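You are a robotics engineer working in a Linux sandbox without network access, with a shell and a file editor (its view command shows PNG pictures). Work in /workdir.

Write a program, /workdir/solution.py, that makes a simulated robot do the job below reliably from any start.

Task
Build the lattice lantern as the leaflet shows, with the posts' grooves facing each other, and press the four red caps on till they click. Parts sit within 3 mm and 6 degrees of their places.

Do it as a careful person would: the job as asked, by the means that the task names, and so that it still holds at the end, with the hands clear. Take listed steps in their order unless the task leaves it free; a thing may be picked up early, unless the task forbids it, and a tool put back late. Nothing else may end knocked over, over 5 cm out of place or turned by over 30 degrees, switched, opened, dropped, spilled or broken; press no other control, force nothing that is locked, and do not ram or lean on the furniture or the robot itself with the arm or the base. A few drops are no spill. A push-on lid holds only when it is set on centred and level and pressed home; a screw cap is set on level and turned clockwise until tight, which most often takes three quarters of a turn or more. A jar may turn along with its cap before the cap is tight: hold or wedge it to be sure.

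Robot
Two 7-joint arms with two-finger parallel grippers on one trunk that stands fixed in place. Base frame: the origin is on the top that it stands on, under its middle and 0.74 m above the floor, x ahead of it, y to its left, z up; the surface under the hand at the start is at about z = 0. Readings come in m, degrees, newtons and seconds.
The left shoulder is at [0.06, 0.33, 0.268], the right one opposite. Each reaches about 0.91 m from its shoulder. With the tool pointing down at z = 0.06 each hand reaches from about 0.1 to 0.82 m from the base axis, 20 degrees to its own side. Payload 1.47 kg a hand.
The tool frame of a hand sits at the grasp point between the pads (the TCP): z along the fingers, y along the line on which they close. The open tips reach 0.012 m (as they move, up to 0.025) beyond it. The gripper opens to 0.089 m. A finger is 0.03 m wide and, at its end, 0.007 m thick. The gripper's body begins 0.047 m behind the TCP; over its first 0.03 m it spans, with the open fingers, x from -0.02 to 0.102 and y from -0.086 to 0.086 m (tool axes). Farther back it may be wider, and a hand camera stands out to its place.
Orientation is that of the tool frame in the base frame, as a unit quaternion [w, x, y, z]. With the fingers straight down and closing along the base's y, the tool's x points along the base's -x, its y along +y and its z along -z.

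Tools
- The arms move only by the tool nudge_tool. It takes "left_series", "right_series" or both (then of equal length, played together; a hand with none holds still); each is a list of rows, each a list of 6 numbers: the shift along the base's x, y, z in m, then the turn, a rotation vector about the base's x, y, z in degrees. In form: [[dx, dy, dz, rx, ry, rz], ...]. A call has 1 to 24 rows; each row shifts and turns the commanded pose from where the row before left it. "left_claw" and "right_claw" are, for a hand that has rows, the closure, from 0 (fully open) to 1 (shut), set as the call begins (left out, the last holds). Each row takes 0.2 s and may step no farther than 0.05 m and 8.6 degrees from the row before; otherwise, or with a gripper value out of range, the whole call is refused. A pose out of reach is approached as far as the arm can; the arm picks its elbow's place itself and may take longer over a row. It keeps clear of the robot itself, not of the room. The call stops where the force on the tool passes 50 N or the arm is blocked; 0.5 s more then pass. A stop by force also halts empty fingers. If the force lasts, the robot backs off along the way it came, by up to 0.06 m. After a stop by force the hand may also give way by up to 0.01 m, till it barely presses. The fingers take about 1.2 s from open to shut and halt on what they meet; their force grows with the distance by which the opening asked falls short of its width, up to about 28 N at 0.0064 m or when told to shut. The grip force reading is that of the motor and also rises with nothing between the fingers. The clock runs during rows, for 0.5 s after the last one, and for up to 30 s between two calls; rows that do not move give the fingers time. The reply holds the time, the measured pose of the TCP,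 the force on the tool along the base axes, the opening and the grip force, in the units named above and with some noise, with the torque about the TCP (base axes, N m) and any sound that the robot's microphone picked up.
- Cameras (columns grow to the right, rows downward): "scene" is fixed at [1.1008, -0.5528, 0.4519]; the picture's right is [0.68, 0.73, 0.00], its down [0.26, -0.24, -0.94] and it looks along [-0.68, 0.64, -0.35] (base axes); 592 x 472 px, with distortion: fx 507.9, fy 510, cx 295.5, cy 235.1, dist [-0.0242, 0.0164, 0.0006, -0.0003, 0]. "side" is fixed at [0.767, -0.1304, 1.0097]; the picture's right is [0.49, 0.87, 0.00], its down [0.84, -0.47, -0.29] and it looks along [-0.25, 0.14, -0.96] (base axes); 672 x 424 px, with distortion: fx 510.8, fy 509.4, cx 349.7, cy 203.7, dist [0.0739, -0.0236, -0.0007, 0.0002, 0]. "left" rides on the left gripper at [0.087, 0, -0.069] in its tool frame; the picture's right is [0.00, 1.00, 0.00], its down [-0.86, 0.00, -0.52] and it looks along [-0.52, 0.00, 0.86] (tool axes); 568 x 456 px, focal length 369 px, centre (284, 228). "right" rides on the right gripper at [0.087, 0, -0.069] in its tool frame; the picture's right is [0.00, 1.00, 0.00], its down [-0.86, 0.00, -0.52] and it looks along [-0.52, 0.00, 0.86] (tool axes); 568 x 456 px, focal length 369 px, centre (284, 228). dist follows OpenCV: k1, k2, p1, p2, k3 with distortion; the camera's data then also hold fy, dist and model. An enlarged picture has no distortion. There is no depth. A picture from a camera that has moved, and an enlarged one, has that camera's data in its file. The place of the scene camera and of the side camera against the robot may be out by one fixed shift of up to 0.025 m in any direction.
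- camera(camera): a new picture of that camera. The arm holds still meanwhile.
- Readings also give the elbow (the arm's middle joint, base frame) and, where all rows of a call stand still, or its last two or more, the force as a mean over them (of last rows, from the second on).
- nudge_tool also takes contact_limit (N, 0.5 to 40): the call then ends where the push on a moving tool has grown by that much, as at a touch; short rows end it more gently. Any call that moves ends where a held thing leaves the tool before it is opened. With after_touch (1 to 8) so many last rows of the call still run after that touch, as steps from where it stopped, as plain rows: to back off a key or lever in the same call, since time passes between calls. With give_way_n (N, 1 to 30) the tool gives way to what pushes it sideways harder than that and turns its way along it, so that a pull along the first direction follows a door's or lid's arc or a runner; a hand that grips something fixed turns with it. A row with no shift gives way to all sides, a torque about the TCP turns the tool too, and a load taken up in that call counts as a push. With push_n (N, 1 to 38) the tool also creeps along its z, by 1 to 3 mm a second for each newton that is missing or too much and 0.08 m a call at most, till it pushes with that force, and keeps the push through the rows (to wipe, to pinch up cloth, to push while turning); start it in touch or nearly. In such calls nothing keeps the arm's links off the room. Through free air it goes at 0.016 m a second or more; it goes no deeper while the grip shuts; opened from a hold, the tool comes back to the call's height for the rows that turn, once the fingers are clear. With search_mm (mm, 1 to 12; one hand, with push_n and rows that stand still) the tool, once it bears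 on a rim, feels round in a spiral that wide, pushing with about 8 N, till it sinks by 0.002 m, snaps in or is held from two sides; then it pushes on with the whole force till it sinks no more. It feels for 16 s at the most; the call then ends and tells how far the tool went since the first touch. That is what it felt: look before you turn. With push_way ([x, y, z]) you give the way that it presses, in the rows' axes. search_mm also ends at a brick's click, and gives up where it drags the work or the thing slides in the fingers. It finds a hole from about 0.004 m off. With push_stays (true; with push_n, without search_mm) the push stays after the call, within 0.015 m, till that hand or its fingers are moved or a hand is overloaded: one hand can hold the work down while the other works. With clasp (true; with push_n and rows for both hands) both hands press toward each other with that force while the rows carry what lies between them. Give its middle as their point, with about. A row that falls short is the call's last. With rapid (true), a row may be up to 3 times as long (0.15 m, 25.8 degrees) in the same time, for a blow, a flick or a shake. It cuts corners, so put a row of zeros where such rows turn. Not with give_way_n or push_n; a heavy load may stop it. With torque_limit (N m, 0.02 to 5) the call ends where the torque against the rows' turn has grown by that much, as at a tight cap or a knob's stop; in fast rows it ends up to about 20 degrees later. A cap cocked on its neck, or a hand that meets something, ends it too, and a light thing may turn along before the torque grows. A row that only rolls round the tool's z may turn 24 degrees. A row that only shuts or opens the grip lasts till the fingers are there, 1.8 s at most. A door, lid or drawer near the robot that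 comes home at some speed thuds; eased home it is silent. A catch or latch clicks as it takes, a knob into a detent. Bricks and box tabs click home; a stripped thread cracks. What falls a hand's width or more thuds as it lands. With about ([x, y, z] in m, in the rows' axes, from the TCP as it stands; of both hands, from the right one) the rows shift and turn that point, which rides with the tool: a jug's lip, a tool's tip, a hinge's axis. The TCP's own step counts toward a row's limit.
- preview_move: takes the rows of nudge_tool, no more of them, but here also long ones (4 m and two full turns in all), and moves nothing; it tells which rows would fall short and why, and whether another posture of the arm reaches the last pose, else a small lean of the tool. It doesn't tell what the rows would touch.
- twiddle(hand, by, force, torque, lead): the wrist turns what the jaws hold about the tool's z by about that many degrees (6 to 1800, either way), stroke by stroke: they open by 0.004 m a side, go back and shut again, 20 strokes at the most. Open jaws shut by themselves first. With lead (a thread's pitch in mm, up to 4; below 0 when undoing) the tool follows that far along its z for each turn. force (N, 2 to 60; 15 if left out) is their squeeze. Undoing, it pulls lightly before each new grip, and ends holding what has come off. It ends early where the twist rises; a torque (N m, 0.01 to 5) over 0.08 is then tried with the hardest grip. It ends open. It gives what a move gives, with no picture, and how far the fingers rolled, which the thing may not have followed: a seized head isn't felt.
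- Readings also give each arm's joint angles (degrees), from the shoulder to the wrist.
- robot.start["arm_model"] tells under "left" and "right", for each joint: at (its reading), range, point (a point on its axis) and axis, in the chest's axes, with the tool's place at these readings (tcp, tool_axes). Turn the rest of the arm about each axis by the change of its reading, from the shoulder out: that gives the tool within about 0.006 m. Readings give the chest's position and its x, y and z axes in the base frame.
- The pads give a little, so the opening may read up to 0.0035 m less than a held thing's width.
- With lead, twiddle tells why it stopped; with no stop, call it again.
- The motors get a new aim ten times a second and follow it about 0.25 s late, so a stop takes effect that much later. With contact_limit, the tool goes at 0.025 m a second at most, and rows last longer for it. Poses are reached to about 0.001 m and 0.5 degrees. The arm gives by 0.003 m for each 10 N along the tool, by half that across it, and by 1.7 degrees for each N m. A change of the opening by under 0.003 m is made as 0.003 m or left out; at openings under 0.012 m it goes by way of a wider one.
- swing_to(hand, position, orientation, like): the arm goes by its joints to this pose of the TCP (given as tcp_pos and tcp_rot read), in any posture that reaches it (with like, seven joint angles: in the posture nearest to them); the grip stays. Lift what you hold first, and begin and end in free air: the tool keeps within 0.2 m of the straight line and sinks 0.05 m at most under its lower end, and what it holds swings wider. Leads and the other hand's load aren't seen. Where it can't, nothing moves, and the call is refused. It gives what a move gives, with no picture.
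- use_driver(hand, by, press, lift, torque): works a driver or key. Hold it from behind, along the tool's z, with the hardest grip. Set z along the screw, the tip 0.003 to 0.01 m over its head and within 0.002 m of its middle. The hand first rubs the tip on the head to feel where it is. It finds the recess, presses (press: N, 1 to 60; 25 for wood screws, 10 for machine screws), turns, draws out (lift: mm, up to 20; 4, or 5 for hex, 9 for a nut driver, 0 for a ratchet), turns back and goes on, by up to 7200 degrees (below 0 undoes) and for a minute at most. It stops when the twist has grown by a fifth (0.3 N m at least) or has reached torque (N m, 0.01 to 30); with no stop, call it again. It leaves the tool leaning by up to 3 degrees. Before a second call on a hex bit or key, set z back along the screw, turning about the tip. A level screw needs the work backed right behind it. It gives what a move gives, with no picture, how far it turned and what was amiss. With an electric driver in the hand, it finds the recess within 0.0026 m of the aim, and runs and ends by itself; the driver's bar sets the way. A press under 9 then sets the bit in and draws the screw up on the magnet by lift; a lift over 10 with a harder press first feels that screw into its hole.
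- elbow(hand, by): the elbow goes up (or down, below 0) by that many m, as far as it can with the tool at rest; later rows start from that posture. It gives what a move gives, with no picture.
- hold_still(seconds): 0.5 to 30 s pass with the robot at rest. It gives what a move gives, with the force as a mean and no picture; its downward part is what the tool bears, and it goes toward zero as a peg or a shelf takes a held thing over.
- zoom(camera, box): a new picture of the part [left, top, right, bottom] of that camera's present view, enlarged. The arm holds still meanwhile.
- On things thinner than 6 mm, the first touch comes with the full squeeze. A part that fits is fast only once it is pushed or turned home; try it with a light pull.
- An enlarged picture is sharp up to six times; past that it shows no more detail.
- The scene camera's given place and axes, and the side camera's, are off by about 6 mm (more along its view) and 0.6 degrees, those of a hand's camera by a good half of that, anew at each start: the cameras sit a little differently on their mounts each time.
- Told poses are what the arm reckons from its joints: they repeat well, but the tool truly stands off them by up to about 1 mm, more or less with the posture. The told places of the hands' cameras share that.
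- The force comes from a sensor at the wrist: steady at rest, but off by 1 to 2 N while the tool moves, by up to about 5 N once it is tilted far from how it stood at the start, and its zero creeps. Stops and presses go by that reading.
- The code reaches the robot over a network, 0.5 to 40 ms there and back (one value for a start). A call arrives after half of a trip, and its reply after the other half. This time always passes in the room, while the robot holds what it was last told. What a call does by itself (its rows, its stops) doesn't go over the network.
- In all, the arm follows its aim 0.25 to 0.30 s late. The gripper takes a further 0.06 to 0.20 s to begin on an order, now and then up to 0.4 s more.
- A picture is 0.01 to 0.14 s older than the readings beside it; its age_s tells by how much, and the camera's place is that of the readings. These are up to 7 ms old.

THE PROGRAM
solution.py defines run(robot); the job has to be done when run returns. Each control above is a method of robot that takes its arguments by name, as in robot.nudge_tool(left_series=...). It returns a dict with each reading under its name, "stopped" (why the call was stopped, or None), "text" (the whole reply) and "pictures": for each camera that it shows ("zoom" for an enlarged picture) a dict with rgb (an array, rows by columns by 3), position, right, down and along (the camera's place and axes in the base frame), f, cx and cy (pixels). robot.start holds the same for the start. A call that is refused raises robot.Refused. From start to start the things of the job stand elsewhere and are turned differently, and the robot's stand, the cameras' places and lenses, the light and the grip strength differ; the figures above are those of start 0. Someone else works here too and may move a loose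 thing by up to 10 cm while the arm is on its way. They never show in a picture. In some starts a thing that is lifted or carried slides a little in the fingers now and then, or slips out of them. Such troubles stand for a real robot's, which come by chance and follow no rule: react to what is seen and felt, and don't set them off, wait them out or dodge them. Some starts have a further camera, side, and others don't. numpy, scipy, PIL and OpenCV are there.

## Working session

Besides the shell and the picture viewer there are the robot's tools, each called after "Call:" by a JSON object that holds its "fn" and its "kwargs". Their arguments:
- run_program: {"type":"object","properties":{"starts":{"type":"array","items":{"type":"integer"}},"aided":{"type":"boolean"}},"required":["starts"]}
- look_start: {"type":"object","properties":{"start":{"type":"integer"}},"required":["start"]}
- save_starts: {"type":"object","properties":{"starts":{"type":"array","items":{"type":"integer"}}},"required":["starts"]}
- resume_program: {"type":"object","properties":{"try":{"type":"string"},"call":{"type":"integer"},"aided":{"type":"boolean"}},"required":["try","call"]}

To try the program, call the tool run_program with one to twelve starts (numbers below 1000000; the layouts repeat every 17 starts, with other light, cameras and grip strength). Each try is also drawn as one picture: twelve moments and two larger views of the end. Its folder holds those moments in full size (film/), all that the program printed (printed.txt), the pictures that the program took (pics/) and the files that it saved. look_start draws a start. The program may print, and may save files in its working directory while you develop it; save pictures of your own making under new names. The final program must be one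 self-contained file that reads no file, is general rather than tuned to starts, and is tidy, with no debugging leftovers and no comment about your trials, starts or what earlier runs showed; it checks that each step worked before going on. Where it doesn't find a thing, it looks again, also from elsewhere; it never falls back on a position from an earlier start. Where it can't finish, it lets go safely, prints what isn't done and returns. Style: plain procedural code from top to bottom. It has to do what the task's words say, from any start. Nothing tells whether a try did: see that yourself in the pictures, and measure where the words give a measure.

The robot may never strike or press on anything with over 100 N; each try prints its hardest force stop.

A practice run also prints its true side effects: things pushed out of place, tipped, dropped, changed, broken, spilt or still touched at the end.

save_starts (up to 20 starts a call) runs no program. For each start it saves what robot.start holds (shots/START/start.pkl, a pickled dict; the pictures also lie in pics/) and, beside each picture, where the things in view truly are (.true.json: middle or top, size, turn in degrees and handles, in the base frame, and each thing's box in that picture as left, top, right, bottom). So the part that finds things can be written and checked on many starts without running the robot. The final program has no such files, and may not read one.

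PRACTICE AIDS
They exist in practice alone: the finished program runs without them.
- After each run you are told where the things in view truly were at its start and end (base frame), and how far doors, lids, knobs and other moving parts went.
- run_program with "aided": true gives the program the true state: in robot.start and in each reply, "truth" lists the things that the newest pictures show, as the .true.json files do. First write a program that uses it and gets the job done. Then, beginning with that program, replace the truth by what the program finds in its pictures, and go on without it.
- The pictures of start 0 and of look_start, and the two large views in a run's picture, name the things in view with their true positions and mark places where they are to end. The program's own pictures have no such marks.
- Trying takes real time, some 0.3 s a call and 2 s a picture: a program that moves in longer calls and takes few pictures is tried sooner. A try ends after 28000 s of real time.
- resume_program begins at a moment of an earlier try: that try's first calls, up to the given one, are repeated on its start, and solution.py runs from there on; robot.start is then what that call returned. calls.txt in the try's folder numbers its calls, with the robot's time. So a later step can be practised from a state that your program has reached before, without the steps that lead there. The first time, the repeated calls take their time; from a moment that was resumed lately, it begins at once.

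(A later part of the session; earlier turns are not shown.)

```bash
cd /workdir && cat src/40_room.py src/50_move.py
```

```text
# ---------------------------------------------------------------- keeping clear of things

def tool(hand):
    w, x, y, z = NOW[hand + "_tcp_rot"]
    pose = shift(*NOW[hand + "_tcp_pos"])
    pose[:3, :3] = Rotation.from_quat([x, y, z, w]).as_matrix()
    return pose


def joints_now(hand):
    return NOW[hand + "_joint angles"] * ARMS[hand]["sign"]


def other(hand):
    return HANDS[hand == "left"]


def standing(*but):
    """Kind and pose of each known thing that is not in a hand, but for the parts named."""
    left_out = [*but, *(ARMS[hand]["held"] for hand in HANDS)]
    return [(part["kind"], part["pose"]) for part in PARTS if all(part is not p for p in left_out)]


def arm_balls(hand, joints):
    """For each row of joint angles, the middles of balls that cover the arm from the shoulder to the wrist."""
    links = chain(ARMS[hand], joints)[:, ARM_BALLS[:, 0].astype(int)]
    return np.einsum("nkab,kb->nka", links[..., :3, :3], ARMS[hand]["balls"]) + links[..., :3, 3]


def map_room(hand, *but, parked=False):
    """Gathers points on all that this hand and its arm must keep clear of, with the other arm as it is or parked."""
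    idle = other(hand)
    joints = ARMS[idle]["rest"] if parked else joints_now(idle)
    column = [np.r_[place, z] for place in ((0.02, 0), ARMS[idle]["point"][0, :2]) for z in np.arange(0, 0.3, 0.05)]
    mast = [[0.02, 0, z] for z in np.arange(0.3, 0.9, 0.05)]
    balls = np.r_[arm_balls(idle, joints)[0], column, mast]
    ball = BALL * unit([way for way in np.array(list(np.ndindex(3, 3, 3))) - 1 if way.any()])
    gripper = carry(chain(ARMS[idle], joints)[0, 7], box_corners(hand_boxes(FULL_OPENING)))
    ROOM["cloud"] = np.concatenate([carry(pose, SHAPES[kind]["skin"]) for kind, pose in standing(*but)]
                                   + [(balls[:, None] + ball).reshape(-1, 3), gripper.reshape(-1, 3)])
    ROOM["tree"] = KDTree(ROOM["cloud"])


def arm_room(hand, joints):
    """For each row of joint angles, how far the arm stays from things, the table, the walls and its own hand."""
    balls = arm_balls(hand, joints)
    room = ROOM["tree"].query(balls, distance_upper_bound=BALL + 0.04)[0] - BALL
    room = np.minimum(room, balls[..., 2] - BALL - MAT_TOP - 0.01)
    local = carry(inv(ROOM["mat"]), balls)
    room = np.minimum(room, np.minimum(WALLS[0] + local[..., 0], WALLS[1] - local[..., 1]) - BALL).min(axis=1)
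    poses = chain(ARMS[hand], joints)[:, 7]
    room = np.minimum(room, norm(poses[:, :2, 3] - ARMS[hand]["point"][0, :2], axis=1) - 0.17)
    if not any(part["kind"] == "leaflet" for part in PARTS):
        room = np.minimum(room, 0.075 - balls[:, 0, 0])
    return room


def box_room(pose, boxes):
    """How far these boxes stay from things, up to 0.03."""
    points = (ROOM["cloud"] - pose[:3, 3]) @ pose[:3, :3]
    points = points[((points > boxes[:, 0].min(axis=0) - 0.03) & (points < boxes[:, 1].max(axis=0) + 0.03)).all(axis=1)]
    beyond = np.maximum(np.maximum(boxes[:, 0, None] - points, points - boxes[:, 1, None]), 0)
    return np.sqrt(np.einsum("ijk,ijk->ij", beyond, beyond).min(initial=0.03 ** 2))


def floor_room(pose, boxes):
    """How far these boxes stay above the table, the mat and whatever may lie on them unseen."""
    corners = carry(pose, box_corners(boxes))
    return (corners[..., 2] - np.maximum(ground(corners, 0.002), ROOM["unknown up to"])).min()


def part_boxes(kind):
    return np.array([[body.min(axis=(0, 1)), body.max(axis=(0, 1))] for body in SHAPES[kind]["bodies"]])


def hand_room(hand, pose):
    """How far the hand as it is now, and what it holds, would stay from things at this pose."""
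    arm, things = ARMS[hand], [(pose, hand_boxes(NOW[hand + "_width"]))]
    if arm["held"]:
        things += [(shift(z=-sag) @ pose @ arm["hold"], part_boxes(arm["held"]["kind"])) for sag in (0, SAG)]
    rooms = [min(box_room(*thing), floor_room(*thing)) for thing in things]
    return min(*rooms[:2], max(rooms[-1], 0) + 0.008)


def postures(hand, *poses):
    """Finds postures with the arm clear for each of the first poses, and from there for the further ones beside it.

    Returns how awkward each of them is (inf: none was found), and the joint angles for each list of poses.
    """
    arm, poses = ARMS[hand], np.reshape(poses, (len(poses), -1, 4, 4))
    best, cost = np.zeros(poses.shape[:2] + (7,)), np.full(poses.shape[1], np.inf)
    near = (norm(poses[..., :3, 3] - 0.25 * poses[..., :3, 2] - arm["point"][0], axis=2) < 0.76).all(axis=0)
    for roll, wrist_side in ((0, 1), (30, 1), (0, -1), (-30, 1), (60, 1), (30, -1), (-30, -1)):
        found, awkward = best.copy(), np.where(near & (cost > 0.5), abs(roll) / 200 + 0.3 * (wrist_side < 0), np.inf)
        for number, goals in enumerate(poses):
            live = np.flatnonzero(awkward < cost)
            if len(live):
                start = found[0, live] if number else first_guess(hand, goals[live], roll * arm["side"], wrist_side)
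                joints, spare = solve_arm(hand, goals[live], start)
                room = np.where((spare > 0) & (np.abs(joints - start).max(axis=1) < 55), arm_room(hand, joints), 0)
                tight = np.maximum(1 - spare / 20, 0) + np.maximum(1 - room / 0.03, 0) + (joints[:, 4] / 240) ** 2
                found[number, live] = joints
                awkward[live] += np.where(room > 0.01, 0.7 * tight, np.inf)
        better = awkward < cost
        best[:, better], cost[better] = found[:, better], awkward[better]
    return cost, best


def way_clear(hand, start, end):
    """Whether the arm can swing by its joints from one posture to another."""
    count = int(np.abs(end - start).max() / 3) + 3
    joints = np.linspace(start, end, count)
    poses = chain(ARMS[hand], joints)[:, 7]
    arm = arm_room(hand, joints)
    if arm.min() < min(0.008, arm[0] - 0.003, arm[-1] - 0.003):
        return False
    need = min(0.02, 0.8 * hand_room(hand, poses[0]), 0.8 * hand_room(hand, poses[-1]))
    return need > 0.003 and all(hand_room(hand, poses[i]) > need
                                for i in sorted(range(1, count - 1), key=lambda i: abs(i - count / 2)))


def lifted(hand, joints):
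    """The same posture with the hand higher: raised straight, or swung up by the shoulder and the elbow."""
    raised, spare = solve_arm(hand, [shift(z=z) @ chain(ARMS[hand], joints)[0, 7] for z in (0.06, 0.12)], joints)
    shoulder = np.minimum([12, 28, 45], max(joints[1] + 40, 0))
    return [*raised[spare > 0], *(joints - [0, up, 0, all_up - up, 0, 0, 0] for all_up, up in zip((12, 28, 45), shoulder))]


def route(hand, start, end):
    """The postures to swing through to the end one, or None. Ways grow from both ends until two of them meet."""
    arm, rng = ARMS[hand], np.random.default_rng(0)
    if way_clear(hand, start, end):
        return [end]
    ways, plain = ([[start]], [[end]]), [lifted(hand, joints) + [arm["rest"]] for joints in (start, end)]
    for side in (0, 1) * 100:
        way = ways[side][0 if plain[side] else rng.integers(len(ways[side]))]
        stop = plain[side].pop(0) if plain[side] else way[-1] + rng.normal(size=7) * [15, 12, 0, 12, 10, 15, 15]
        pose = chain(arm, stop)[0, 7]
        if (solve_arm(hand, pose, stop)[1][0] > -5 and hand_room(hand, pose) > 0.012 and arm_room(hand, stop)[0] > 0.01
                and way_clear(hand, way[-1], stop)):
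            ways[side].append(way + [stop])
            for meeting in ways[1 - side][:8]:
                if way_clear(hand, stop, meeting[-1]):
                    first, second = (way + [stop], meeting)[::1 - 2 * side]
                    return first[1:] + second[::-1]
    return None


# ---------------------------------------------------------------- moving

class Setback(Exception):
    """A step did not work; the part is tried again."""


class Lost(Setback):
    """A thing is not where it should be; the work area is surveyed again."""


@contextmanager
def shunning(hand, pose):
    """After a setback on the way to this tool pose, later plans prefer other poses."""
    try:
        yield
    except Setback:
        ARMS[hand]["shunned"].append(pose)
        raise


def call(name, **arguments):
    try:
        reply = getattr(NOW["robot"], name)(**arguments)
    except NOW["robot"].Refused as refusal:
        raise Setback(f"a move was refused: {refusal}") from None
    NOW.update(reply, clicks=NOW["clicks"] + any(word in str(reply.get("heard")) for word in ("click", "snap")))
    return reply


def nudge(hand, rows, **options):
    """Plays rows of shifts and turns. Returns whether they were stopped."""
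    for first in range(0, len(rows), 24):
        if call("nudge_tool", **{hand + "_series": np.array(rows[first:first + 24], float).tolist()}, **options)["stopped"]:
            return True
    return False


def step_to(hand, pose):
    """The shift and the turn (degrees) from the tool's measured pose to this one, in the base's axes."""
    now = tool(hand)
    return np.r_[pose[:3, 3] - now[:3, 3], Rotation.from_matrix(pose[:3, :3] @ now[:3, :3].T).as_rotvec(degrees=True)]


def slide(hand, pose, speed=0.1, **options):
    """Moves straight to a pose. Returns whether something stopped it."""
    step = step_to(hand, pose)
    count = int(max(norm(step[:3]) / (0.2 * speed), norm(step[3:]) / 5)) + 1
    return nudge(hand, [step / count] * count, **options)


def glide(hand, pose, speed=0.1):
    """Moves straight to a pose through free air. With a part in the hand, it minds the slightest touch."""
    if slide(hand, pose, speed, **(dict(contact_limit=6) if ARMS[hand]["held"] else {})):
        raise Setback("the arm was stopped on its way")


def swing(hand, joints, pose, halvings=3):
    """Swings by the joints to this posture and tool pose; in two halves where the way is long, bowed or refused."""
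    stops = np.linspace(joints_now(hand), joints, 11)
    poses = chain(ARMS[hand], stops)[:, 7]
    path, reply = poses[:, :3, 3], None
    if not halvings or (np.abs(joints - stops[0]).max() < 130 and path[:, 2].min() > path[[0, -1], 2].min() - 0.03
                        and norm(path - np.linspace(path[0], path[-1], 11), axis=1).max() < 0.15):
        x, y, z, w = Rotation.from_matrix(pose[:3, :3]).as_quat().tolist()
        try:
            reply = call("swing_to", hand=hand, position=pose[:3, 3].tolist(), orientation=[w, x, y, z],
                         like=(joints * ARMS[hand]["sign"]).tolist())
        except Setback:
            if not halvings:
                raise
    if reply is None:
        swing(hand, stops[5], poses[5], halvings - 1)
        swing(hand, joints, pose, halvings - 1)
    elif reply["stopped"]:
        raise Setback("the arm was stopped on its way")


def can_slide(hand, pose, room=0.006):
    """Whether the tool can stand at this nearby pose, with the arm bent much as it is now."""
    joints, spare = solve_arm(hand, pose, joints_now(hand))
    return (spare[0] > -4 and np.abs(joints - joints_now(hand)).max() < 60 and arm_room(hand, joints)[0] > 0.005
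            and hand_room(hand, pose) > room)


def back_off(hand):
    """Moves a hand that stands very close to something to where it has more room."""
    now = tool(hand)
    room = hand_room(hand, now)
    if room < 0.005:
        for reach, way in product((0.02, 0.04, 0.07, 0.11), [(0, 0, 1), -now[:3, 2], *STAR]):
            poses = [shift(*np.multiply(way, part)) @ now for part in np.linspace(0, reach, 7)[1:]]
            if can_slide(hand, poses[-1], 0.008) and all(hand_room(hand, pose) >= 0.9 * room for pose in poses):
                return glide(hand, poses[-1], 0.04)


def travel(hand, pose, joints=None):
    """Brings the tool to a pose through free air: straight if it is near, else by a swing."""
    distance, angle = gap(tool(hand), pose)
    if distance < 0.13 and angle < 12 and (joints is None or np.abs(joints - joints_now(hand)).max() < 35):
        ends = min(hand_room(hand, tool(hand)), hand_room(hand, pose), 0.01)
        if all(hand_room(hand, tool(hand) @ twist(untwist(inv(tool(hand)) @ pose) * k / 6)) > 0.7 * ends for k in range(1, 6)):
            glide(hand, pose)
            if gap(tool(hand), pose)[0] < 0.005:
                return
    if joints is None:
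        (cost,), ((joints,),) = postures(hand, pose)
        if cost == np.inf:
            raise Setback("a pose is out of reach")
    back_off(hand)
    stops = route(hand, joints_now(hand), joints)
    if stops is None:
        raise Setback("no clear way was found")
    for stop in stops:
        swing(hand, stop, pose if stop is stops[-1] else chain(ARMS[hand], stop)[0, 7])


def open_to(hand, width):
    if abs(NOW[hand + "_width"] - width) > 0.001:
        nudge(hand, [[0] * 6], **{hand + "_claw": float(np.clip(1 - width / FULL_OPENING, 0, 1))})


def park(hand):
    if np.abs(joints_now(hand) - ARMS[hand]["rest"]).max() > 5:
        map_room(hand)
        travel(hand, chain(ARMS[hand], ARMS[hand]["rest"])[0, 7], ARMS[hand]["rest"])


def take_turn(hand, *but):
    """Gets the other arm out of this one's way."""
    park(other(hand))
    map_room(hand, *but)
```

```bash
cd /workdir && cat src/55_look.py
```

```text
# ---------------------------------------------------------------- looking

def to_view(picture):
    pose = shift(*picture["position"])
    pose[:3, :3] = Rotation.from_matrix(np.transpose([picture["right"], picture["down"], picture["along"]])).as_matrix()
    return dict(pose=pose, f=picture["f"], centre=np.array([picture["cx"], picture["cy"]]) - 0.5,
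                image=np.float32(picture["rgb"]), clear=np.ones(picture["rgb"].shape[:2], np.float32), held=[])


def blank_out(view, corners):
    pixels = np.clip(project(view, corners)[0], -3e4, 3e4)
    cv2.fillConvexPoly(view["clear"], cv2.convexHull(pixels.astype(np.int32)), 0)


def mount_view(view, margin=0.002):
    """Places a hand camera's view by the present mount, and masks the fingers out."""
    view["pose"] = view["tool"] @ ARMS[view["camera"]]["mount"]
    view["clear"] = np.pad(np.ones(np.subtract(view["image"].shape[:2], 4), np.float32), 2)
    for corners in box_corners(hand_boxes(view["width"])[:8] + [[-margin], [margin]]):
        blank_out(view, carry(view["tool"], corners))
    return view


def zoom(camera, lens, points):
    """A picture enlarged to these points, by a camera that stands and sees as lens says."""
    size = np.array(lens["image"].shape[1::-1])
    pixels = np.clip(project(lens, points)[0], 0, size)
    half = np.clip((np.ptp(pixels, axis=0) / size).max() / 2 + 0.04, 0.09, 0.5) * size
    middle = np.clip((pixels.min(axis=0) + pixels.max(axis=0)) / 2, half, size - half)
    box = np.rint([*(middle - half), *(middle + half)]).astype(int).tolist()
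    return call("zoom", camera=camera, box=box)["pictures"]["zoom"]


def snap(hand, points=None):
    """A picture from a hand's camera, enlarged to these points if any are given."""
    nudge(hand, [[0] * 6])
    arm = ARMS[hand]
    if points is None:
        picture = call("camera", camera=hand)["pictures"][hand]
    else:
        picture = zoom(hand, dict(arm["lens"], pose=tool(hand) @ arm["mount"]), points)
    view = to_view(picture)
    pose = view["pose"] @ inv(TOLD_MOUNT)
    pose[:3, 3] = tool(hand)[:3, 3]
    view.update(camera=hand, tool=pose, width=NOW[hand + "_width"])
    if arm["held"]:
        view["held"] = [(arm["held"]["kind"], pose @ arm["hold"])]
    view["call"] = NOW["calls"]  #DBG
    return mount_view(view, 0.002 if arm["calibrated"] else 0.006)


def snap_scene(points):
    """A picture from the fixed camera, enlarged to these points, with the grippers masked out."""
    lens = ROOM["scene"]
    view = to_view(zoom("scene", dict(lens, pose=lens["error"] @ lens["pose"]), points))
    view.update(camera="scene", pose=lens["error"] @ view["pose"])
    for hand in HANDS:
        for corners in carry(tool(hand), box_corners(hand_boxes(NOW[hand + "_width"]))):
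            blank_out(view, corners)
    view["call"] = NOW["calls"]  #DBG
    view["hands"] = [(tool(h), NOW[h + "_width"]) for h in HANDS]  #DBG
    return view


def place_scene_camera():
    """Finds how far the fixed camera stands off its told place, from the things that it sees."""
    items = [(kind, pose) for kind, pose in standing() if kind in STEPS or kind == "base"]
    view = snap_scene(carry(ROOM["mat"], square(*(MAT_HALF + 0.1)) @ np.eye(2, 3)))
    for wide, angle in ((14, 0.5), (4, 0.5), (2, 0.2)):
        motion, support, _ = fit([view], items, [], (wide, wide, wide, angle, angle, angle))
        view["pose"], ROOM["scene"]["error"] = inv(motion) @ view["pose"], inv(motion) @ ROOM["scene"]["error"]
    ROOM["scene"]["placed"] = support > 0.5
    dbg("scene camera", mmdeg(ROOM["scene"]["error"]), support)  #DBG


def aimed(hand, point, distance, yaw, pitch):
    """The tool pose from which the camera looks at a point from this distance."""
    pose = pointing(yaw, pitch)
    return shift(*(point - carry(pose @ ARMS[hand]["mount"], [0, 0, distance]))) @ pose


def go_to(choices, drawbacks):
    """Takes an open hand to the best of these (hand, pose) that can be reached. Returns that hand, or None."""
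    costs = np.array(drawbacks, float)
    for number, (hand, pose) in enumerate(choices):
        map_room(hand, parked=True)
        costs[number] += 3 * bool(ARMS[hand]["held"])
        costs[number] += (postures(hand, pose)[0][0] + 2 * norm(pose[:2, 3] - ARMS[hand]["point"][0, :2])
                          if hand_room(hand, pose) > 0.015 else np.inf)
    for number in np.argsort(costs)[:np.isfinite(costs).sum()]:
        hand, pose = choices[number]
        with suppress(Setback):
            take_turn(hand)
            if not ARMS[hand]["held"]:
                open_to(hand, FULL_OPENING)
            travel(hand, pose)
            return hand
    return None


def snap_from(choices, drawbacks):
    """A picture from the best of these (hand, pose), in a list that is empty if none can be reached."""
    hand = go_to(choices, drawbacks)
    return [snap(hand)] if hand else []


def survey(variant=0):
    """Pictures of the whole work area from above. Other variants look from other places."""
    views = []
    yaw = heading(ROOM["mat"]) + 180 + (0, 50, -50)[variant % 3]
    for across, along, pitch in ((-0.25, 0.13, -5), (0.06, 0.13, 31), (0.05, 0.37, 31), (-0.07, 0.3, 25),
                                 (-0.25, -0.1, -5), (0.06, -0.1, 31), (0.05, -0.35, 31), (-0.07, -0.28, 25)):
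        point = carry(ROOM["mat"], [across, along + (0, 0.09, -0.09)[variant % 3], 0])
        views += snap_from([(hand, aimed(hand, point, 0.56 if pitch < 0 else 0.46, yaw, pitch - less))
                            for hand in HANDS for less in (0, 12)], [0, 1, 0, 1])
    return views


def calibrate(hand, part):
    """Finds where the hand's camera truly sits, from pictures of a part taken all round it."""
    arm, kind, pose = ARMS[hand], part["kind"], part["pose"]
    middle = carry(pose, SHAPES[kind]["middle"])
    outward = np.degrees(np.arctan2(*(middle - arm["point"][0])[1::-1]))
    views, pivot = [], shift(*middle)
    for yaw, pitch in ((180, 19), (180, -12), (235, 12), (305, 12), (125, 12), (55, 12)):
        views += snap_from([(hand, aimed(hand, middle, distance, outward + yaw, pitch + tilt))
                            for distance, tilt in ((0.29, 0), (0.35, 0), (0.32, -12), (0.32, 12))], [0, 0.3, 0.6, 0.6])

    def misfit(x):
        mount, moved = arm["mount"] @ twist(x[:6]), pose @ twist(x[6:])
        return np.concatenate([x[:6] / np.repeat([0.006, 0.012], 3)] + [
            weight @ untwist(inv(pivot) @ view["pose"] @ inv(view["tool"] @ mount) @ moved @ inv(found) @ pivot)
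            for view, found, weight in sightings])

    for margin, doubt in ((0.006, (6, 6, 6, 1, 1, 1.5)), (0.002, (1.5, 1.5, 1.5, 0.4, 0.4, 0.4))):
        sightings = []
        for view in views:
            motion, support, information = fit([mount_view(view, margin)], [(kind, pose)], standing(part), doubt, pivot)
            scatter = 0.1 * inv(information) + np.diag(np.repeat([0.00015, 0.0005], 3) ** 2)
            if support > 0.5:
                sightings.append((view, motion @ pose, np.linalg.cholesky(inv(scatter)).T))
        if len(sightings) < 4:
            return
        result = least_squares(misfit, np.zeros(12), x_scale=1e-3, loss="soft_l1")
        arm["mount"], pose = arm["mount"] @ twist(result.x[:6]), pose @ twist(result.x[6:])
    arm["calibrated"] = np.std(result.fun) < 2.5
    dbg("calibrated", hand, len(sightings), len(views), np.std(result.fun), mmdeg(inv(TOLD_MOUNT) @ arm["mount"]), "part", mmdeg(pose))  #DBG


def take_stock(views, kinds, wanted=None):
    """Replaces what is known of the loose parts of these kinds by what the views show; the wanted one may lie anyhow."""
    kept = [part for part in PARTS if part["kind"] not in kinds or "seat" in part
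            or any(part is arm["held"] for arm in ARMS.values())]
    before = standing(*kept)
    PARTS[:] = kept
    for kind in kinds:
        missing = COUNTS[kind] - sum(part["kind"] == kind for part in PARTS)
        if not missing:
            continue
        area = (ROOM["mat"] @ shift(-0.25), (0.1, 0.15)) if kind == "leaflet" else (ROOM["mat"], MAT_HALF + 0.12)
        doubted = [pose for name, pose in ROOM["doubted"] if name == kind]
        guesses, boxes = [(pose, 0) for name, pose in before if name == kind], []
        if kind == wanted:
            guesses += [(goals[0], 0) for goals in free_seats(kind).values()]
            boxes = [(ROOM["mat"] @ shift(z=0.05), (*area[1], 0.05)), (loose("base")[0]["pose"] @ shift(z=0.14), (0.1, 0.1, 0.06))]
        poses = find(views, kind, missing + len(doubted), standing(), *area, guesses, boxes)
        poses = ([pose for pose in poses if all(apart(kind, pose, p)[0] > 0.012 for p in doubted)] or poses)[:missing]
        PARTS.extend(dict(kind=kind, pose=pose) for pose in poses)
        for pose in poses if kind + " rack" in SHAPES and ARMS["left"]["calibrated"] and len(built()) < 2 else []:
            rack = shift(*pose[:2, 3], MAT_TOP) @ turn("z", heading(ROOM["mat"]))
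            if pose[2, 2] > 0.9 and all(gap(rack, known)[0] > 0.01 for _, known in standing()):
                PARTS.append(dict(kind=kind + " rack", pose=rack))
        dbg("stock", kind, len(poses), "of", missing, *[mmdeg(p) for p in poses])  #DBG


def first_survey():
    """Finds the mat and the large things on it, looking again from elsewhere if need be. Returns the views."""
    views = []
    for variant in range(3):
        views += survey(variant)
        mat = find_mat(views, ROOM["mat"], 0.3, np.arange(-90, 90, 3)) if variant else ROOM["mat"]
        mat = None if mat is None else find_mat(views, mat, 0.06, np.arange(-5, 5.1, 0.5))
        if mat is not None:
            ROOM["mat"] = mat
            for camera, lens in (("scene", ROOM["scene"]), *((hand, ARMS[hand]["lens"]) for hand in HANDS)):
                TONES[camera] = mat_tone([view["image"] for view in views if view["camera"] == camera] + [lens["image"]])
            take_stock(views, ("base", "frame", "post", "panel", "leaflet"))
            if loose("base") and (loose("leaflet") or variant == 2):
                return views
    raise Lost("the lantern's base is not seen")


def get_ready(robot):
    """Lifts the hands, calibrates their cameras and finds the parts."""
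    NOW.update(robot.start, robot=robot, clicks=0)
    make_shapes()
    make_grips()
    for hand in HANDS:
        ARMS[hand] = dict(read_arm(robot.start, hand), lens=to_view(robot.start["pictures"][hand]), mount=TOLD_MOUNT,
                          calibrated=False, held=None, shunned=[])
    ahead = shift(0.45)
    mat = find_mat([to_view(picture) for picture in robot.start["pictures"].values()], ahead, 0.4, np.arange(-90, 90, 3))
    ROOM.update({"mat": ahead if mat is None else mat, "unknown up to": 0.27, "doubted": [], "fumbled": [],
                 "scene": dict(to_view(robot.start["pictures"]["scene"]), error=np.eye(4), placed=False)})
    for hand in HANDS:
        slide(hand, shift(z=max(0.38 - tool(hand)[2, 3], 0)) @ tool(hand))
    for hand in HANDS:
        park(hand)
    views = first_survey()
    ROOM["unknown up to"] = 0.07
    for hand in HANDS[::-1]:
        for board in sorted(loose("base") + loose("frame"), key=lambda part: norm(part["pose"][:3, 3] - ARMS[hand]["point"][0])):
            if not ARMS[hand]["calibrated"]:
                calibrate(hand, board)
    views = [mount_view(view) for view in views]
    NOW["dbg survey"] = [_slim(v) for v in views]  #DBG
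    ROOM["mat"] = find_mat(views, ROOM["mat"], 0.03, np.arange(-1, 1.1, 0.25))
    take_stock(views, tuple(COUNTS))
    ROOM["unknown up to"] = 0
    place_scene_camera()
```

```bash
cd /workdir && cat src/60_plan.py
```

```text
# ---------------------------------------------------------------- planning how a part gets to its seat

def built():
    """The base and the parts that are built onto it."""
    return [part for part in PARTS if part["kind"] == "base" or "seat" in part]


def loose(kind):
    return [part for part in PARTS if part["kind"] == kind and "seat" not in part]


def free_seats(kind):
    """For each empty seat of this kind, by its number, the poses in which a part fills it."""
    base, step = loose("base")[0]["pose"], STEPS[kind]
    taken = [part["seat"] for part in PARTS if part["kind"] == kind and "seat" in part]
    return {seat: np.array([base @ turn("z", 90 * seat) @ shift(*step["at"]) @ turn("z", yaw)
                            for yaw in range(0, 360, step["same"])])
            for seat in range(COUNTS[kind]) if seat not in taken}


def squared(kind, pose):
    """The pose of a round part, rolled about its axis to a set turn; that of any other part as it is."""
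    if kind not in ROUND:
        return pose
    x = carry(inv(pose), pose[:3, 3] + (ROOM["mat"][:3, 0] if abs(pose[2, 2]) > 0.98 else [0, 0, 1]))
    return pose @ turn("z", np.degrees(np.arctan2(x[1], x[0])))


def plain_grips(kind):
    """A part's grips: its pose in the hand, the tool's pose as it closes on it, the width, the openings and a cost."""
    facings = dict(r=[turn("z", yaw) for yaw in range(0, 360, 30)], x=[turn("z", 90), turn("z", -90)],
                   y=[np.eye(4), turn("z", 180)], z=[turn("x", 90), turn("x", -90)])
    grips = []
    for (axis, width, centre, depths, asides), quarter in product(GRIPS[kind], range(4 if kind == "frame" else 1)):
        middle = turn("z", 90 * quarter) @ shift(*np.divide(centre, 1000))
        for facing, pitch, depth, aside in product(facings[axis], range(0, 360, 15), depths, asides):
            at, back = middle @ facing @ turn("y", pitch), shift(aside / 1000, 0, depth / 1000 - finger_tip(width / 1000))
            hold, cost = inv(at @ back), 0.6 * depths.index(depth) + abs(centre[0]) / 40
            grips += [dict(hold=hold, grab=at @ turn("x", lean) @ back, width=width / 1000, plays=(0.024, 0.014, 0.007),
                           jam=0, slope=0.65, cost=cost + abs(lean) / 15)
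                      for lean in ((0, 15, -15) if kind == "rail" else (0,))]
    return grips


def hooking_grips():
    """Grips for a fallen panel: one finger goes at a slant under an edge, and the panel turns in as the fingers shut."""
    middle, grips = shift(*SHAPES["panel"]["middle"]), []
    for facing, aside, pitch, depth in product((0, 180), (0, 0.03, -0.03), (0, 30, -30), (0.014, 0.007)):
        edge = shift(aside, 0, 0.097) @ turn("z", facing) @ turn("y", 180)
        reach = turn("y", pitch) @ shift(z=depth - 0.016 * abs(np.tan(np.radians(pitch))) / 2 - finger_tip(0.006))
        hold, cost = inv(edge @ reach), 2 + 30 * abs(aside) + abs(pitch) / 20 + 100 * (0.014 - depth)
        for quarter, side, lean in product(range(4), (1, -1), (0, 15, 30, 45)):
            under = shift(y=-0.003 * side) @ turn("x", side * lean) @ shift(y=0.011 * side)
            grips.append(dict(hold=hold, grab=middle @ turn("y", 90 * quarter) @ inv(middle) @ edge @ under @ reach,
                              width=0.006, plays=(0.02,), jam=0.015, slope=0.42, cost=cost + lean / 20))
    return grips


def make_grips():
    for kind in STEPS:
        SHAPES[kind]["grips"] = plain_grips(kind)
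    SHAPES["panel"]["hooks"] = hooking_grips()


def swept_hand(width, back=BACK):
    """The boxes that the hand sweeps as it draws back along the fingers."""
    return hand_boxes(width) - [[0, 0, back], [0, 0, 0]]


def access(hand, poses, height):
    """The cost of working at each tool pose, and the joint angles there, drawn back from it and lifted from it."""
    cost, joints = postures(hand, poses, poses @ shift(z=-BACK), shift(z=height) @ poses)
    for shunned in ARMS[hand]["shunned"]:
        cost += 1.5 * (np.abs(poses - shunned).max(axis=(1, 2)) < 0.1)
    stretch = norm(poses[:, :2, 3] - ARMS[hand]["point"][0, :2], axis=1)
    return cost + 2.5 * (1 + poses[:, 2, 2]) + 6 * np.maximum(stretch - 0.55, 0), joints


def in_sight(hand, pose, point):
    """Whether nothing stands between the camera, at this tool pose, and a point."""
    line = np.linspace(point, (pose @ ARMS[hand]["mount"])[:3, 3], 24)[3:]
    return ROOM["tree"].query(line)[0].min() > 0.008


def pickings(hand, kind, pose):
    """The ways in which this hand can take a part that lies at this pose."""
    ways = []
    fallen = kind == "panel" and pose[2, 2] < 0.97
    for grip in SHAPES[kind]["grips"] + (SHAPES[kind]["hooks"] if fallen else []):
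        if pose[2, :3] @ grip["grab"][:3, 2] > -grip["slope"]:
            continue
        grab = pose @ grip["grab"]
        back = grab @ shift(z=-BACK)
        if floor_room(grab, hand_boxes(grip["width"])) < 0.001 or box_room(back, hand_boxes(FULL_OPENING)) < 0.006:
            continue
        if any(box_room(shift(z=z) @ grab, hand_boxes(grip["width"])) < 0.003 for z in (0.025, 0.05, 0.075)):
            continue
        for play in grip["plays"]:
            opening = grip["width"] + play
            room = box_room(grab, swept_hand(opening)) if floor_room(grab, hand_boxes(opening)) > 0.001 else 0
            if room > play / 5:
                cost = grip["cost"] + max(1 - room / 0.008, 0) + 0.004 / play + 3 * abs(grab[2, 1])
                cost += 2 * (not in_sight(hand, back, carry(grab, [0, 0, 0.01])))
                ways.append(dict(grip, hand=hand, opening=opening, cost=cost))
                break
    if not ways:
        return []
    costs, (_, drawn, _) = access(hand, np.array([pose @ way["grab"] for way in ways]), 0.06)
    return [dict(way, cost=way["cost"] + cost, joints=joints) for way, cost, joints in zip(ways, costs, drawn) if cost < np.inf]


def placing(hand, hold, width, goals, depth, drop):
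    """The best way to set a held part into one of these poses, or None: the goal, and how far above it to let go."""
    goals = goals[(goals @ inv(hold))[:, 2, 2] < 0.1]
    if not len(goals):
        return None
    poses = goals @ inv(hold)
    costs, (_, _, above) = access(hand, poses, depth + HOVER)
    best, hand_out = dict(cost=np.inf), swept_hand(width + RELEASE)
    for number in np.argsort(costs):
        for rise in np.arange(0, drop + 0.001, 0.002):
            cost, pose = costs[number] + rise * 100, shift(z=rise) @ poses[number]
            if cost >= best["cost"]:
                break
            room = box_room(pose, hand_out) if floor_room(pose, hand_out) > 0.0005 else 0
            if room > 0.001 and all(box_room(shift(z=z) @ pose, hand_boxes(width)) > 0.001 for z in (0.015, 0.03, 0.05)):
                cost += max(1 - room / 0.006, 0) + 1.5 * (pose[2, 0] < -0.8)
                best = min(best, dict(cost=cost, goal=goals[number], rise=rise, joints=above[number]), key=cost_of)
    return best if best["cost"] < np.inf else None


def seating(hand, kind, hold, width):
    """For each free seat that this hand can fill with a part so held, the best way.

    A post that cannot go in with its grooves facing the others is stood there anyhow, to be taken again from above.
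    """
    ways, step = {}, STEPS[kind]
    for seat, goals in free_seats(kind).items():
        way = placing(hand, hold, width, goals, step["depth"], step["drop"])
        if not way and kind == "post":
            way = placing(hand, hold, width, goals @ [turn("z", yaw) for yaw in (90, 180, 270)], step["depth"], 0)
            way = way and dict(way, cost=way["cost"] + DETOUR / 2)
        if way:
            ways[seat] = way
    return ways


def transfers(kind, part, pose, known):
    """The best way to take the part from this pose for each free seat, and for laying it down (seat None)."""
    seats = free_seats(kind)
    best = {seat: dict(cost=100 * DETOUR) for seat in [*seats, None]}
    for hand in HANDS:
        map_room(hand, part, parked=True)
        for way in sorted(pickings(hand, kind, pose), key=cost_of)[:40]:
            if way["cost"] > max(best[seat]["cost"] for seat in seats):
                break
            key = (hand, way["hold"].tobytes())
            if key not in known:
                known[key] = seating(hand, kind, way["hold"], way["width"])
            for seat, then in [*known[key].items(), (None, dict(cost=DETOUR))]:
                best[seat] = min(best[seat], dict(way, part=part, seat=seat, cost=way["cost"] + then["cost"]), key=cost_of)
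    return best


def fumbles(part):
    """How often a part has been taken in vain from where it lies."""
    return sum(kind == part["kind"] and apart(kind, pose, part["pose"])[0] < 0.004 for kind, pose in ROOM["fumbled"])


def choose(kind):
    """The next transfer of a part of this kind (or None), and the parts that cannot be taken where they lie.

    The seats are shared out so that the other parts can follow. Those at the sides, the easiest to reach, come last.
    """
    table, stuck, known, seats = [], [], {}, free_seats(kind)
    for part in loose(kind):
        part["pose"] = squared(kind, part["pose"])
        ways = transfers(kind, part, part["pose"], known)
        table.append([min(ways[seat], ways[None], key=cost_of) for seat in seats])
        if fumbles(part) > 1 or all("part" not in way for way in table[-1]):
            stuck.append(part)
    aside = [abs((inv(ROOM["mat"]) @ (goals[0] - loose("base")[0]["pose"]))[1, 3]) > 0.027 for goals in seats.values()]
    pairs = zip(*linear_sum_assignment([[way["cost"] for way in row] for row in table]))
    ways = [dict(table[row][column], cost=table[row][column]["cost"] + 10 * aside[column]) for row, column in pairs]
    return min((way for way in ways if "part" in way), key=cost_of, default=None), stuck


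def free_places(kind, rests):
    """Poses in which a part rests on the mat, clear of all else: five lists, each with all its turns, the best first."""
    spots = grid(ROOM["mat"], MAT_HALF, 0.02).reshape(-1, 3) + [0, 0, MAT_TOP]
    things, skin = KDTree(ROOM["cloud"][ROOM["cloud"][:, 2] < 0.1, :2]), SHAPES[kind]["skin"]
    reach = np.max([norm(spots - ARMS[hand]["point"][0], axis=1) for hand in HANDS], axis=0)
    places = [[] for _ in range(5)]
    for rest, yaw in product(rests, range(0, 360, 45)):
        pose = turn("z", heading(ROOM["mat"]) + yaw) @ resting(kind, rest)
        outline = spots[:, None] + carry(pose, skin[::len(skin) // 120 + 1])
        room = things.query(outline[..., :2], distance_upper_bound=0.06)[0].min(axis=1).clip(0, 0.06)
        cost = np.where((room > 0.01) & ground(outline, -0.012).all(axis=1), reach - 3 * room, np.inf)
        for some in places:
            if cost.min() < np.inf:
                spot = spots[cost.argmin()]
                some.append(shift(*spot) @ pose)
                cost[norm(spots - spot, axis=1) < 0.1] = np.inf
    return places


def stopover(hand):
    """The way to lay the held part down: so that it can be taken to a seat, else where it was taken, else as it hangs."""
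    arm, known = ARMS[hand], {}
    part, kind = arm["held"], arm["held"]["kind"]
    rolls = np.array([turn("z", roll) for roll in range(0, 360, 30 if kind in ROUND else 90 if kind == "post" else 360)])
    rests = [tilt for tilt, _, _ in SHAPES[kind]["rests"][kind in ("post", "panel"):]] + [turn("x", -90)] * (kind == "rail")

    def setting(pose, extra=0):
        map_room(hand, parked=True)
        way = placing(hand, arm["hold"], arm["width"], pose @ rolls, 0.025, 0.008)
        return [dict(way, cost=way["cost"] + extra)] if way else []

    ways = setting(part["pose"], DETOUR + 5 * fumbles(part))
    for places in free_places(kind, rests):
        for way in [way for pose in places for way in setting(pose)]:
            onward = transfers(kind, part, squared(kind, way["goal"]), known)
            ways.append(dict(way, cost=way["cost"] + min(map(cost_of, onward.values()))))
        if any(way["cost"] < 6 for way in ways):
            break
    if not ways:
        ways = [way for places in free_places(kind, [pointing(0) @ arm["hold"]]) for pose in places for way in setting(pose)]
    if not ways:
        raise Setback("there is no free spot")
    return min(ways, key=cost_of)


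def drag_paths(part):
    """The paths along which a part can be drawn over what it lies on, shortest first: length, corner and end."""
    kind, mat = part["kind"], ROOM["mat"]
    skin, middle = carry(part["pose"], SHAPES[kind]["skin"]), carry(part["pose"], SHAPES[kind]["middle"])
    low = skin[skin[:, 2] < MAT_TOP - 0.005]
    here = carry(inv(mat), middle)[:2]
    bounds = TABLE if len(low) else np.array([0.01 - MAT_HALF, MAT_HALF - 0.01])

    def room(offset):
        place = here + offset @ mat[:3, :2]
        if (place < np.minimum(bounds[0], here) - 1e-6).any() or (place > np.maximum(bounds[1], here) + 1e-6).any():
            return -1
        rooms = [outside(name, carry(inv(pose), skin + offset)).min() for name, pose in standing(part)
                 if norm(carry(pose, SHAPES[name]["middle"]) - middle - offset) < SHAPES[name]["radius"] + 0.08]
        return min([(np.abs(carry(inv(mat), low + offset)[:, :2]) - MAT_HALF).max(axis=1).min(initial=1), *rooms])

    def walk(start, step, count):
        return list(takewhile(lambda offset: room(offset) > need, (start + step * n for n in range(1, count))))

    start = np.zeros(3)
    need = np.clip(room(start) - 0.001, -0.004, 0.004)
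    corners = [start, *walk(start, 0.02 * mat[:3, 1], 20), *walk(start, -0.02 * mat[:3, 1], 20)]
    paths = [(norm(corner) + norm(end - corner), corner, end) for corner in corners
             for end in [corner, *walk(corner, 0.002 * mat[:3, 0], 50)[::-4], *walk(corner, -0.002 * mat[:3, 0], 50)[::-4]]]
    return sorted((path for path in paths if path[0] > 0.005), key=lambda path: path[0])


def touching(part, corner, end):
    """The best way to rest the shut fingers on a part while it is drawn along a path: hand, tool pose and joints."""
    kind, pose = part["kind"], part["pose"]
    skin, middle = carry(pose, SHAPES[kind]["skin"]), carry(pose, SHAPES[kind]["middle"])
    top = shift(*middle[:2], skin[np.argsort(norm(skin[:, :2] - middle[:2], axis=1))[:30], 2].max())
    lengthwise = np.degrees(np.arctan2(*pose[1::-1, 2 if kind in ROUND else 0]))
    turns = list(product(range(0, 360, 45), (0, 15, -15, 30, -30)))
    poses = np.array([top @ pointing(lengthwise + yaw) @ turn("x", lean) @ shift(0, 0.007 * np.sign(lean), -finger_tip(0))
                      for yaw, lean in turns])
    shifts = [shift(*offset) for offset in (*np.linspace(0 * corner, corner, 9), *np.linspace(corner, end, 4))]
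    ways = [dict(cost=np.inf)]
    for hand in HANDS:
        map_room(hand, part, parked=True)
        costs, (_, drawn, _) = access(hand, poses, 0.02)
        costs += postures(hand, poses, shifts[4] @ poses, shifts[8] @ poses, shifts[-1] @ poses)[0]
        ways += [dict(hand=hand, touch=touch, joints=joints, cost=cost + 2 * (yaw % 180 != 0))
                 for touch, joints, cost, (yaw, _) in zip(poses, drawn, costs, turns)
                 if cost < np.inf and all(box_room(moved @ touch, swept_hand(0)) > 0.002 for moved in shifts)]
    return min(ways, key=cost_of)


def dragging(part):
    """The best way to draw a low part to where it can be gripped, or None."""
    kind, best, known, longest = part["kind"], dict(cost=np.inf), {}, 1
    if carry(part["pose"], SHAPES[kind]["corners"])[:, 2].max() > 0.06:
        return None
    for length, corner, end in drag_paths(part):
        if length > longest:
            break
        onward = min(transfers(kind, part, squared(kind, shift(*end) @ part["pose"]), known).values(), key=cost_of)
        if "part" in onward and onward["cost"] < best["cost"]:
            way = touching(part, corner, end)
            best = min(best, dict(way, path=(corner, end), cost=onward["cost"] + way["cost"] / 4 + 4 * length), key=cost_of)
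            longest = min(longest, length + 0.05 if best["cost"] < np.inf else 1)
    return best if "hand" in best else None
```

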